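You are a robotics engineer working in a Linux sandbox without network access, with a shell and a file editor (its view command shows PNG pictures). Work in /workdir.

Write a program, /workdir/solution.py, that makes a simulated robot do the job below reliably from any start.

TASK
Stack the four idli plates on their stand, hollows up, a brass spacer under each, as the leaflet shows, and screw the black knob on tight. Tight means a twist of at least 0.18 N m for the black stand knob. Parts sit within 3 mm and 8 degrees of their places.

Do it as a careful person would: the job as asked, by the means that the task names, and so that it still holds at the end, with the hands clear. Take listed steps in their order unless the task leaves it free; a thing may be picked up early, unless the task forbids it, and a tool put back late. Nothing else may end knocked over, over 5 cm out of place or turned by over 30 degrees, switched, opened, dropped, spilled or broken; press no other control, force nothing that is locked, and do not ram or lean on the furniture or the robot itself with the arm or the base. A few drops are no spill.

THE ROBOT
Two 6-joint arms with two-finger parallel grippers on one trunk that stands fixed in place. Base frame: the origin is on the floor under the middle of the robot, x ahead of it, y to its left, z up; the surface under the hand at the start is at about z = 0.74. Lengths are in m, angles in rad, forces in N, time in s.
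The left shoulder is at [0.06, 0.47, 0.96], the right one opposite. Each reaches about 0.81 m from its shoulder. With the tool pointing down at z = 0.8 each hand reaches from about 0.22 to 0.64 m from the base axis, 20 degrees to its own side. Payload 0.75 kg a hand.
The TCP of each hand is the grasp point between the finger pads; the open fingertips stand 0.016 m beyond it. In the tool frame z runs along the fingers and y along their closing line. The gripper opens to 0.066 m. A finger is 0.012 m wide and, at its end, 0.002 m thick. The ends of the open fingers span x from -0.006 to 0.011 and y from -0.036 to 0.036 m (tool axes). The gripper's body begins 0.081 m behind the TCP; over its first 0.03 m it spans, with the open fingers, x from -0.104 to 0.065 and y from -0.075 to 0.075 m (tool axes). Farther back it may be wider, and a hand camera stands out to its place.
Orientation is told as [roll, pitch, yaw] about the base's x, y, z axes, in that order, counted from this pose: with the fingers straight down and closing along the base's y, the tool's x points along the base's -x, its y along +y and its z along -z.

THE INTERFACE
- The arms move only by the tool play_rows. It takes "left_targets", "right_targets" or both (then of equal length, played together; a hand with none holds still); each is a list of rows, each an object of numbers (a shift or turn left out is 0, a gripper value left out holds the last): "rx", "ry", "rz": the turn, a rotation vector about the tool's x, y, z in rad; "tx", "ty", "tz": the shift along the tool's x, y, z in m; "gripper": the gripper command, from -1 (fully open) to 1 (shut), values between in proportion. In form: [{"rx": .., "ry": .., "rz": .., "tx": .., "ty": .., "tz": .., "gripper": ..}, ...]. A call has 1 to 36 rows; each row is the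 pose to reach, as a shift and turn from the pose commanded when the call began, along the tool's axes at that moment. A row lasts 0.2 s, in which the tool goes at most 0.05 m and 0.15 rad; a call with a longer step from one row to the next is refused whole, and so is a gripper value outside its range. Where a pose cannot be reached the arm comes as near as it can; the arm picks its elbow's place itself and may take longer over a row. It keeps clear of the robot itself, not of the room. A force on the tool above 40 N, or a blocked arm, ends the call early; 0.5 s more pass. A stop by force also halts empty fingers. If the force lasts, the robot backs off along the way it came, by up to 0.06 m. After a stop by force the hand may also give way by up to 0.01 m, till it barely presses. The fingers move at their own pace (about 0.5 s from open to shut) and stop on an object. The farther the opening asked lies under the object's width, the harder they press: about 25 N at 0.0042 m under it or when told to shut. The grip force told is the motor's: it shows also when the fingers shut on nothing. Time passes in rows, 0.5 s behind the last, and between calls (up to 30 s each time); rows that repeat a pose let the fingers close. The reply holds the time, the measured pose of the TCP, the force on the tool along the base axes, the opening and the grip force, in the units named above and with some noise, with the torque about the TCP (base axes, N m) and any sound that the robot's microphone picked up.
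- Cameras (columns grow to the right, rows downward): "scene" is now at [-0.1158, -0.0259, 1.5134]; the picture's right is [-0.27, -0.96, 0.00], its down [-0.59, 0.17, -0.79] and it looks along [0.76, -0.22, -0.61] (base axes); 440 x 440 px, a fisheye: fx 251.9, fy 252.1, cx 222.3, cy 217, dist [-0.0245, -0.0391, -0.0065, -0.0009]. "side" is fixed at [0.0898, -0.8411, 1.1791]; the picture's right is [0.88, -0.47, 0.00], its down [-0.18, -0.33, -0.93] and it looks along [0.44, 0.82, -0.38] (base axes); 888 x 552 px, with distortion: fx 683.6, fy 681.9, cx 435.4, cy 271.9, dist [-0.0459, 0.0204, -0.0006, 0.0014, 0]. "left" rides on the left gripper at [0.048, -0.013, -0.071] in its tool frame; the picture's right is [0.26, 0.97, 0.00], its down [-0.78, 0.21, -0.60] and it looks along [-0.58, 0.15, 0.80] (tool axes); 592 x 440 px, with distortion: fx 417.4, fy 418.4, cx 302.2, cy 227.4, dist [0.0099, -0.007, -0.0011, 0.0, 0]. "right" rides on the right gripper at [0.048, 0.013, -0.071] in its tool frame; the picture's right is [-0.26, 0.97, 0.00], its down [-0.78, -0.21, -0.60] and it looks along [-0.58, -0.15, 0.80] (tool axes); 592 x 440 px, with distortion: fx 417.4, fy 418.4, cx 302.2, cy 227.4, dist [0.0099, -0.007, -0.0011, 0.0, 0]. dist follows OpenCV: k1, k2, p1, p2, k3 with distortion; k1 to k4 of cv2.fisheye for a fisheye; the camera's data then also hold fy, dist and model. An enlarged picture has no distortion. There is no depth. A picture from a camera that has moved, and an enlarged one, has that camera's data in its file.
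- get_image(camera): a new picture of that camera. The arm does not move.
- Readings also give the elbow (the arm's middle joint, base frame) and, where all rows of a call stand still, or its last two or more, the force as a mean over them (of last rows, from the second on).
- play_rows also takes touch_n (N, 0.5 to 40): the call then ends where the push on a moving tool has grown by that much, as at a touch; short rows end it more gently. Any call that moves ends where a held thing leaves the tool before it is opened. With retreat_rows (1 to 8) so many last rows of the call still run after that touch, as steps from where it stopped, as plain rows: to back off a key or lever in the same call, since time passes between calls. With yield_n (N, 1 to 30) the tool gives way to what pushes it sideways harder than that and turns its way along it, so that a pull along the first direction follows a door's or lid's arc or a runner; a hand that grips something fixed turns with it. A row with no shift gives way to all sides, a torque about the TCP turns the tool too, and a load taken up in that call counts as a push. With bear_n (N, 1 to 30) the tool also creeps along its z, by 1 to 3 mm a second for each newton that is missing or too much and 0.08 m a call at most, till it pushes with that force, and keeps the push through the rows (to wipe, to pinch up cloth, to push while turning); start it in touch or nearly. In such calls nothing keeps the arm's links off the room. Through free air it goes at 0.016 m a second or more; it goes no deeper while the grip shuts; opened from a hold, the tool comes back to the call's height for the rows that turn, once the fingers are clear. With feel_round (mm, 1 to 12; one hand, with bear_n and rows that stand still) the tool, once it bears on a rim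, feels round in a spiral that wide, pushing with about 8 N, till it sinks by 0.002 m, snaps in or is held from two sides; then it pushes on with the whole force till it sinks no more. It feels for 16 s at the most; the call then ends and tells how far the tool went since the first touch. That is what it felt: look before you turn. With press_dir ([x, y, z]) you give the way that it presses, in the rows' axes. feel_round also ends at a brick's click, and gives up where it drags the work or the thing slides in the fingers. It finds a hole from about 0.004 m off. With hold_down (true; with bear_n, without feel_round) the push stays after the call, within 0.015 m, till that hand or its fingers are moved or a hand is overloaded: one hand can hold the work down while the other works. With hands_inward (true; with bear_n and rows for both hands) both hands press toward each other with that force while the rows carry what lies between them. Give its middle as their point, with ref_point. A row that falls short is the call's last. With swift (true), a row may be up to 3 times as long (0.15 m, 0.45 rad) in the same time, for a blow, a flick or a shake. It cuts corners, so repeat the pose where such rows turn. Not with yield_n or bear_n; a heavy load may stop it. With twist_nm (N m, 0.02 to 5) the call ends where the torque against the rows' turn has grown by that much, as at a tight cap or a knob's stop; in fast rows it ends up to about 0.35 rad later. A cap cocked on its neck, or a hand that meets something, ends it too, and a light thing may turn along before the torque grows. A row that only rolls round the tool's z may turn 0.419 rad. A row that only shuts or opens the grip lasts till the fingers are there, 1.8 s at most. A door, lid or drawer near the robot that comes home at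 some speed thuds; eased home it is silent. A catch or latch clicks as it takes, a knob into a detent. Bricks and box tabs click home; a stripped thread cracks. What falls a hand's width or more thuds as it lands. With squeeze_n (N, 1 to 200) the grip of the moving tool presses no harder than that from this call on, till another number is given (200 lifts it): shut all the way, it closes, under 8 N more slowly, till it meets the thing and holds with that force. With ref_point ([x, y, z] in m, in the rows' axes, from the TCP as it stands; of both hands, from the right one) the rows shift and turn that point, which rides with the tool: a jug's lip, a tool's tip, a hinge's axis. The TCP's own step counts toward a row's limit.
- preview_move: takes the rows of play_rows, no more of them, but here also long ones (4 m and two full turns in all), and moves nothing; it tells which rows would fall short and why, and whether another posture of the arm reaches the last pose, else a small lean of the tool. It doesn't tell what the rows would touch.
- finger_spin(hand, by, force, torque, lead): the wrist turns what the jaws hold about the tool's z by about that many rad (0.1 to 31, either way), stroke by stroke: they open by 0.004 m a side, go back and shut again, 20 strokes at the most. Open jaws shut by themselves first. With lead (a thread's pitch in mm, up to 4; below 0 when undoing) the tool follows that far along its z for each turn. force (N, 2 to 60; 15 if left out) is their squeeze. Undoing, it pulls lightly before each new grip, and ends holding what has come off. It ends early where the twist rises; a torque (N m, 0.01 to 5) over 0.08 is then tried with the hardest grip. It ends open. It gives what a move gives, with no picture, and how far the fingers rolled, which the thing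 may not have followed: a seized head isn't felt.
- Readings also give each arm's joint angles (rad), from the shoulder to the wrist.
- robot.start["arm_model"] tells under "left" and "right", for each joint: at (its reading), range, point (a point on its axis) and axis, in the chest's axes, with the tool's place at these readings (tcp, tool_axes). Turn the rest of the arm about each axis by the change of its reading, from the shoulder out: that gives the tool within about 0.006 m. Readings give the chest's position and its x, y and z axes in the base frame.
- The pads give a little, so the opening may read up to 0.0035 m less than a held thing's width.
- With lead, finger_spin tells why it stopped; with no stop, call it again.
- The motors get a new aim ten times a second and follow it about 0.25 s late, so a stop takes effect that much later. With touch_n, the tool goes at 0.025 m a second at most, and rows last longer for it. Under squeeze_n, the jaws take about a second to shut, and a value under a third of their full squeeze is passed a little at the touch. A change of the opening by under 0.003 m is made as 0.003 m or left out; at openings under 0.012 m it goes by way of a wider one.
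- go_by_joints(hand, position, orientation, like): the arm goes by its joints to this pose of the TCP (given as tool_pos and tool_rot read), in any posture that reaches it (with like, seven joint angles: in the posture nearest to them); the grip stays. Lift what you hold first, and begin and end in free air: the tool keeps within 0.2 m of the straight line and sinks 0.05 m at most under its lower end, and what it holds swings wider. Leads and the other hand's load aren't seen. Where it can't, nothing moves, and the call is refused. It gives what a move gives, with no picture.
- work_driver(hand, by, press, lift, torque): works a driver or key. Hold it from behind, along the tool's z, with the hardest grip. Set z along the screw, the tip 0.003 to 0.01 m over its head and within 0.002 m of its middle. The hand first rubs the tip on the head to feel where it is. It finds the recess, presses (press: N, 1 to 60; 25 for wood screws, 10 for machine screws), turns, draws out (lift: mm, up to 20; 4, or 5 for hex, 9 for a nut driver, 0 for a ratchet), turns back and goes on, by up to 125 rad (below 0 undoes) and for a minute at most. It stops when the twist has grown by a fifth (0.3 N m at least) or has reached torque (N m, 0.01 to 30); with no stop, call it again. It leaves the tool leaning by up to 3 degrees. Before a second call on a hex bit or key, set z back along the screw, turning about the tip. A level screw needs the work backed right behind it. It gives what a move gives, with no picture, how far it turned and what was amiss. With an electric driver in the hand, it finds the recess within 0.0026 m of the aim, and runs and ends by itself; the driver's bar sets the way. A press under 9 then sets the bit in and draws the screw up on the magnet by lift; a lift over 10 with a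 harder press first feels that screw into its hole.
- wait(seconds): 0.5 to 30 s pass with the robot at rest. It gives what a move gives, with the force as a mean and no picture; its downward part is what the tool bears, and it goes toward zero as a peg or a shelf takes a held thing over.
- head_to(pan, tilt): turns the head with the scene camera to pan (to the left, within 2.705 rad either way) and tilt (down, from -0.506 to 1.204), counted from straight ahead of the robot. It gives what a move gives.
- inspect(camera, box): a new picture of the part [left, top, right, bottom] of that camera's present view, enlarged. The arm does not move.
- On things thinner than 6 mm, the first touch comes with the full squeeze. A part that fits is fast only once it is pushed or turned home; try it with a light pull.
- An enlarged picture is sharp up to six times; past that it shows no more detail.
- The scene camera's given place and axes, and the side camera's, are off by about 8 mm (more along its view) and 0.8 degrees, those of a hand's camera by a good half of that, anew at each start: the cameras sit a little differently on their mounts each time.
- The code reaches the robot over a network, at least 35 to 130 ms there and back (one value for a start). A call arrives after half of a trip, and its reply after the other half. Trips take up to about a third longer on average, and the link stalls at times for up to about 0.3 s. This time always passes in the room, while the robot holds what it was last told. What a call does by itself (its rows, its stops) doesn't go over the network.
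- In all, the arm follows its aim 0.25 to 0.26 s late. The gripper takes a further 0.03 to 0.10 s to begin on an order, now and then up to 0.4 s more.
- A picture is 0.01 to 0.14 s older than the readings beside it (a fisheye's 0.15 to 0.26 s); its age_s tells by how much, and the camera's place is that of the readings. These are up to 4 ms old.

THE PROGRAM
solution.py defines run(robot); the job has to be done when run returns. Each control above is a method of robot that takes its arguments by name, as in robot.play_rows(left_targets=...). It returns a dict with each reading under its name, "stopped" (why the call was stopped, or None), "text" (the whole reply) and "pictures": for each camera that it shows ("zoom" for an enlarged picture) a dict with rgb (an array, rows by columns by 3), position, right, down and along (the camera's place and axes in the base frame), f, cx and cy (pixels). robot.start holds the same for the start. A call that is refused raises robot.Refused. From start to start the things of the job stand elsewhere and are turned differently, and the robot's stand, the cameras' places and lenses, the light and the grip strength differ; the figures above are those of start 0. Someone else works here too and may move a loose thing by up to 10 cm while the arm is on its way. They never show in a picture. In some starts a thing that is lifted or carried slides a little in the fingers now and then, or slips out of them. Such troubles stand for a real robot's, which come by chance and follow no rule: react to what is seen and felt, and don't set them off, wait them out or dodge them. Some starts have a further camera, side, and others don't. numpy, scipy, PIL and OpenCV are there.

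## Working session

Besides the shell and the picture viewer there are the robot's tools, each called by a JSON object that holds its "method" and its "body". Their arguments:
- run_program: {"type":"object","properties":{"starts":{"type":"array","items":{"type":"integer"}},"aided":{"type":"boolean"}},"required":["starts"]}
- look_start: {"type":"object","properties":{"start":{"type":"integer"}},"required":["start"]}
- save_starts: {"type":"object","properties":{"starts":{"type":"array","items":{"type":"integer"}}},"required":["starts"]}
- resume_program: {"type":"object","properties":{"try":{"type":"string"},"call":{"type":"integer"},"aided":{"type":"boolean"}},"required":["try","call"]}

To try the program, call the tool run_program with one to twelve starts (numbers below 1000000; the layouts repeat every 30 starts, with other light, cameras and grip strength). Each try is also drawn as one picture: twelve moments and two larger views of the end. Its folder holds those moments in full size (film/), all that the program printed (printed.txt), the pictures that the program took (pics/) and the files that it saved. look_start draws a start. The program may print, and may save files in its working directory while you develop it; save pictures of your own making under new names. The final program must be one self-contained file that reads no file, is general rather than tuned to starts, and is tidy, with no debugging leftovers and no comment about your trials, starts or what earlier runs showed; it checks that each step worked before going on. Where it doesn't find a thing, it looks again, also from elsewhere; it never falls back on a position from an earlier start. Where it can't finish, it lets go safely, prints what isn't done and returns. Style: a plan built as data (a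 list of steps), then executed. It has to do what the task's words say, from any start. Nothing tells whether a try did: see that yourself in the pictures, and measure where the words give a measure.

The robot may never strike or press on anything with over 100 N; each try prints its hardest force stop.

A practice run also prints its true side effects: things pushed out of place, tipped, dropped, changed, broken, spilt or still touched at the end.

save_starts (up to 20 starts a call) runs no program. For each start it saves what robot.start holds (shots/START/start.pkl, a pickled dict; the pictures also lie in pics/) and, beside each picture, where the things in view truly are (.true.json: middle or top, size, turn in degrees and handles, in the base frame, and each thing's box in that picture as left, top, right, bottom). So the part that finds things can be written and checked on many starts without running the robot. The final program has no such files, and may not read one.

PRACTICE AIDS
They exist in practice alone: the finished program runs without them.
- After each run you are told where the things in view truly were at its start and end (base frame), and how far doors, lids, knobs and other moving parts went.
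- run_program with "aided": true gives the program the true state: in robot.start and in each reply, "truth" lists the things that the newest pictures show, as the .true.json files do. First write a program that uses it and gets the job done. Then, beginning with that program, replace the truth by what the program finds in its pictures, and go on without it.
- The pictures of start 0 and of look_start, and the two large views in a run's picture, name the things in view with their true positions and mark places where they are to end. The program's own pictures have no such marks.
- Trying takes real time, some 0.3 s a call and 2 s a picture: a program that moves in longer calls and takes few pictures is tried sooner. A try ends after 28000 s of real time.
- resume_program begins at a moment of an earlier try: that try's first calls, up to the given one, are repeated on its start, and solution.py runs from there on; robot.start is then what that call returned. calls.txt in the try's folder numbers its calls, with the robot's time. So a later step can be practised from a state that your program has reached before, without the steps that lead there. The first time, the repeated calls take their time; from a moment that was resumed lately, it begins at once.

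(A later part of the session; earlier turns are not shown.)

View /tmp/ends078.png

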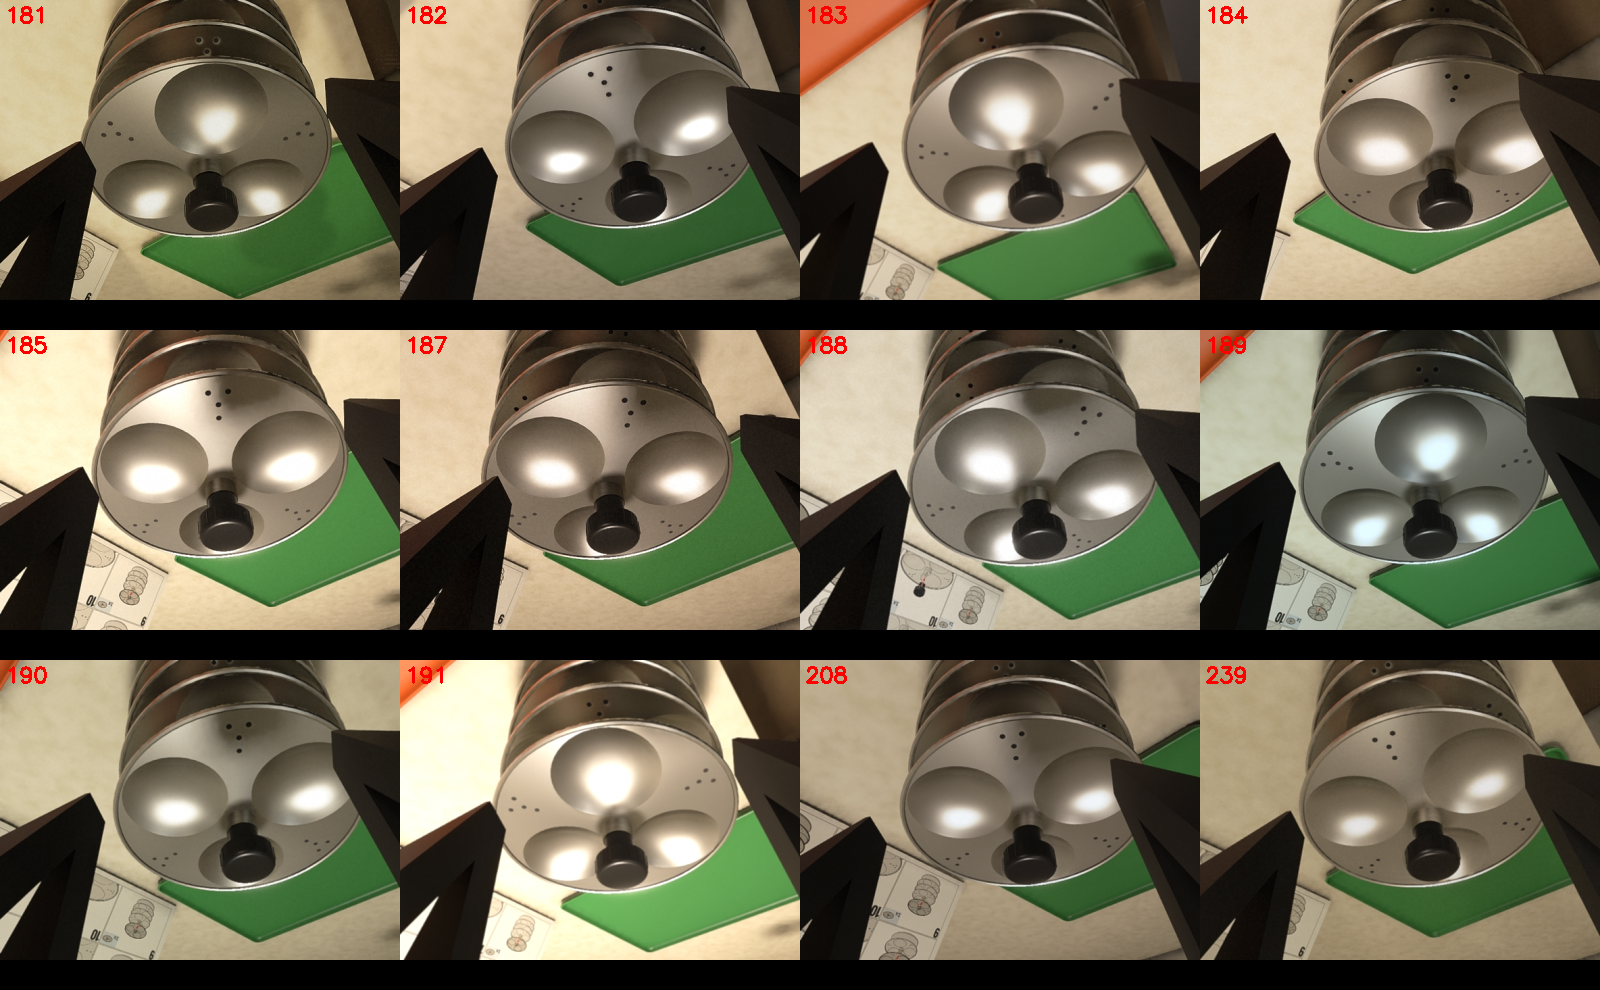

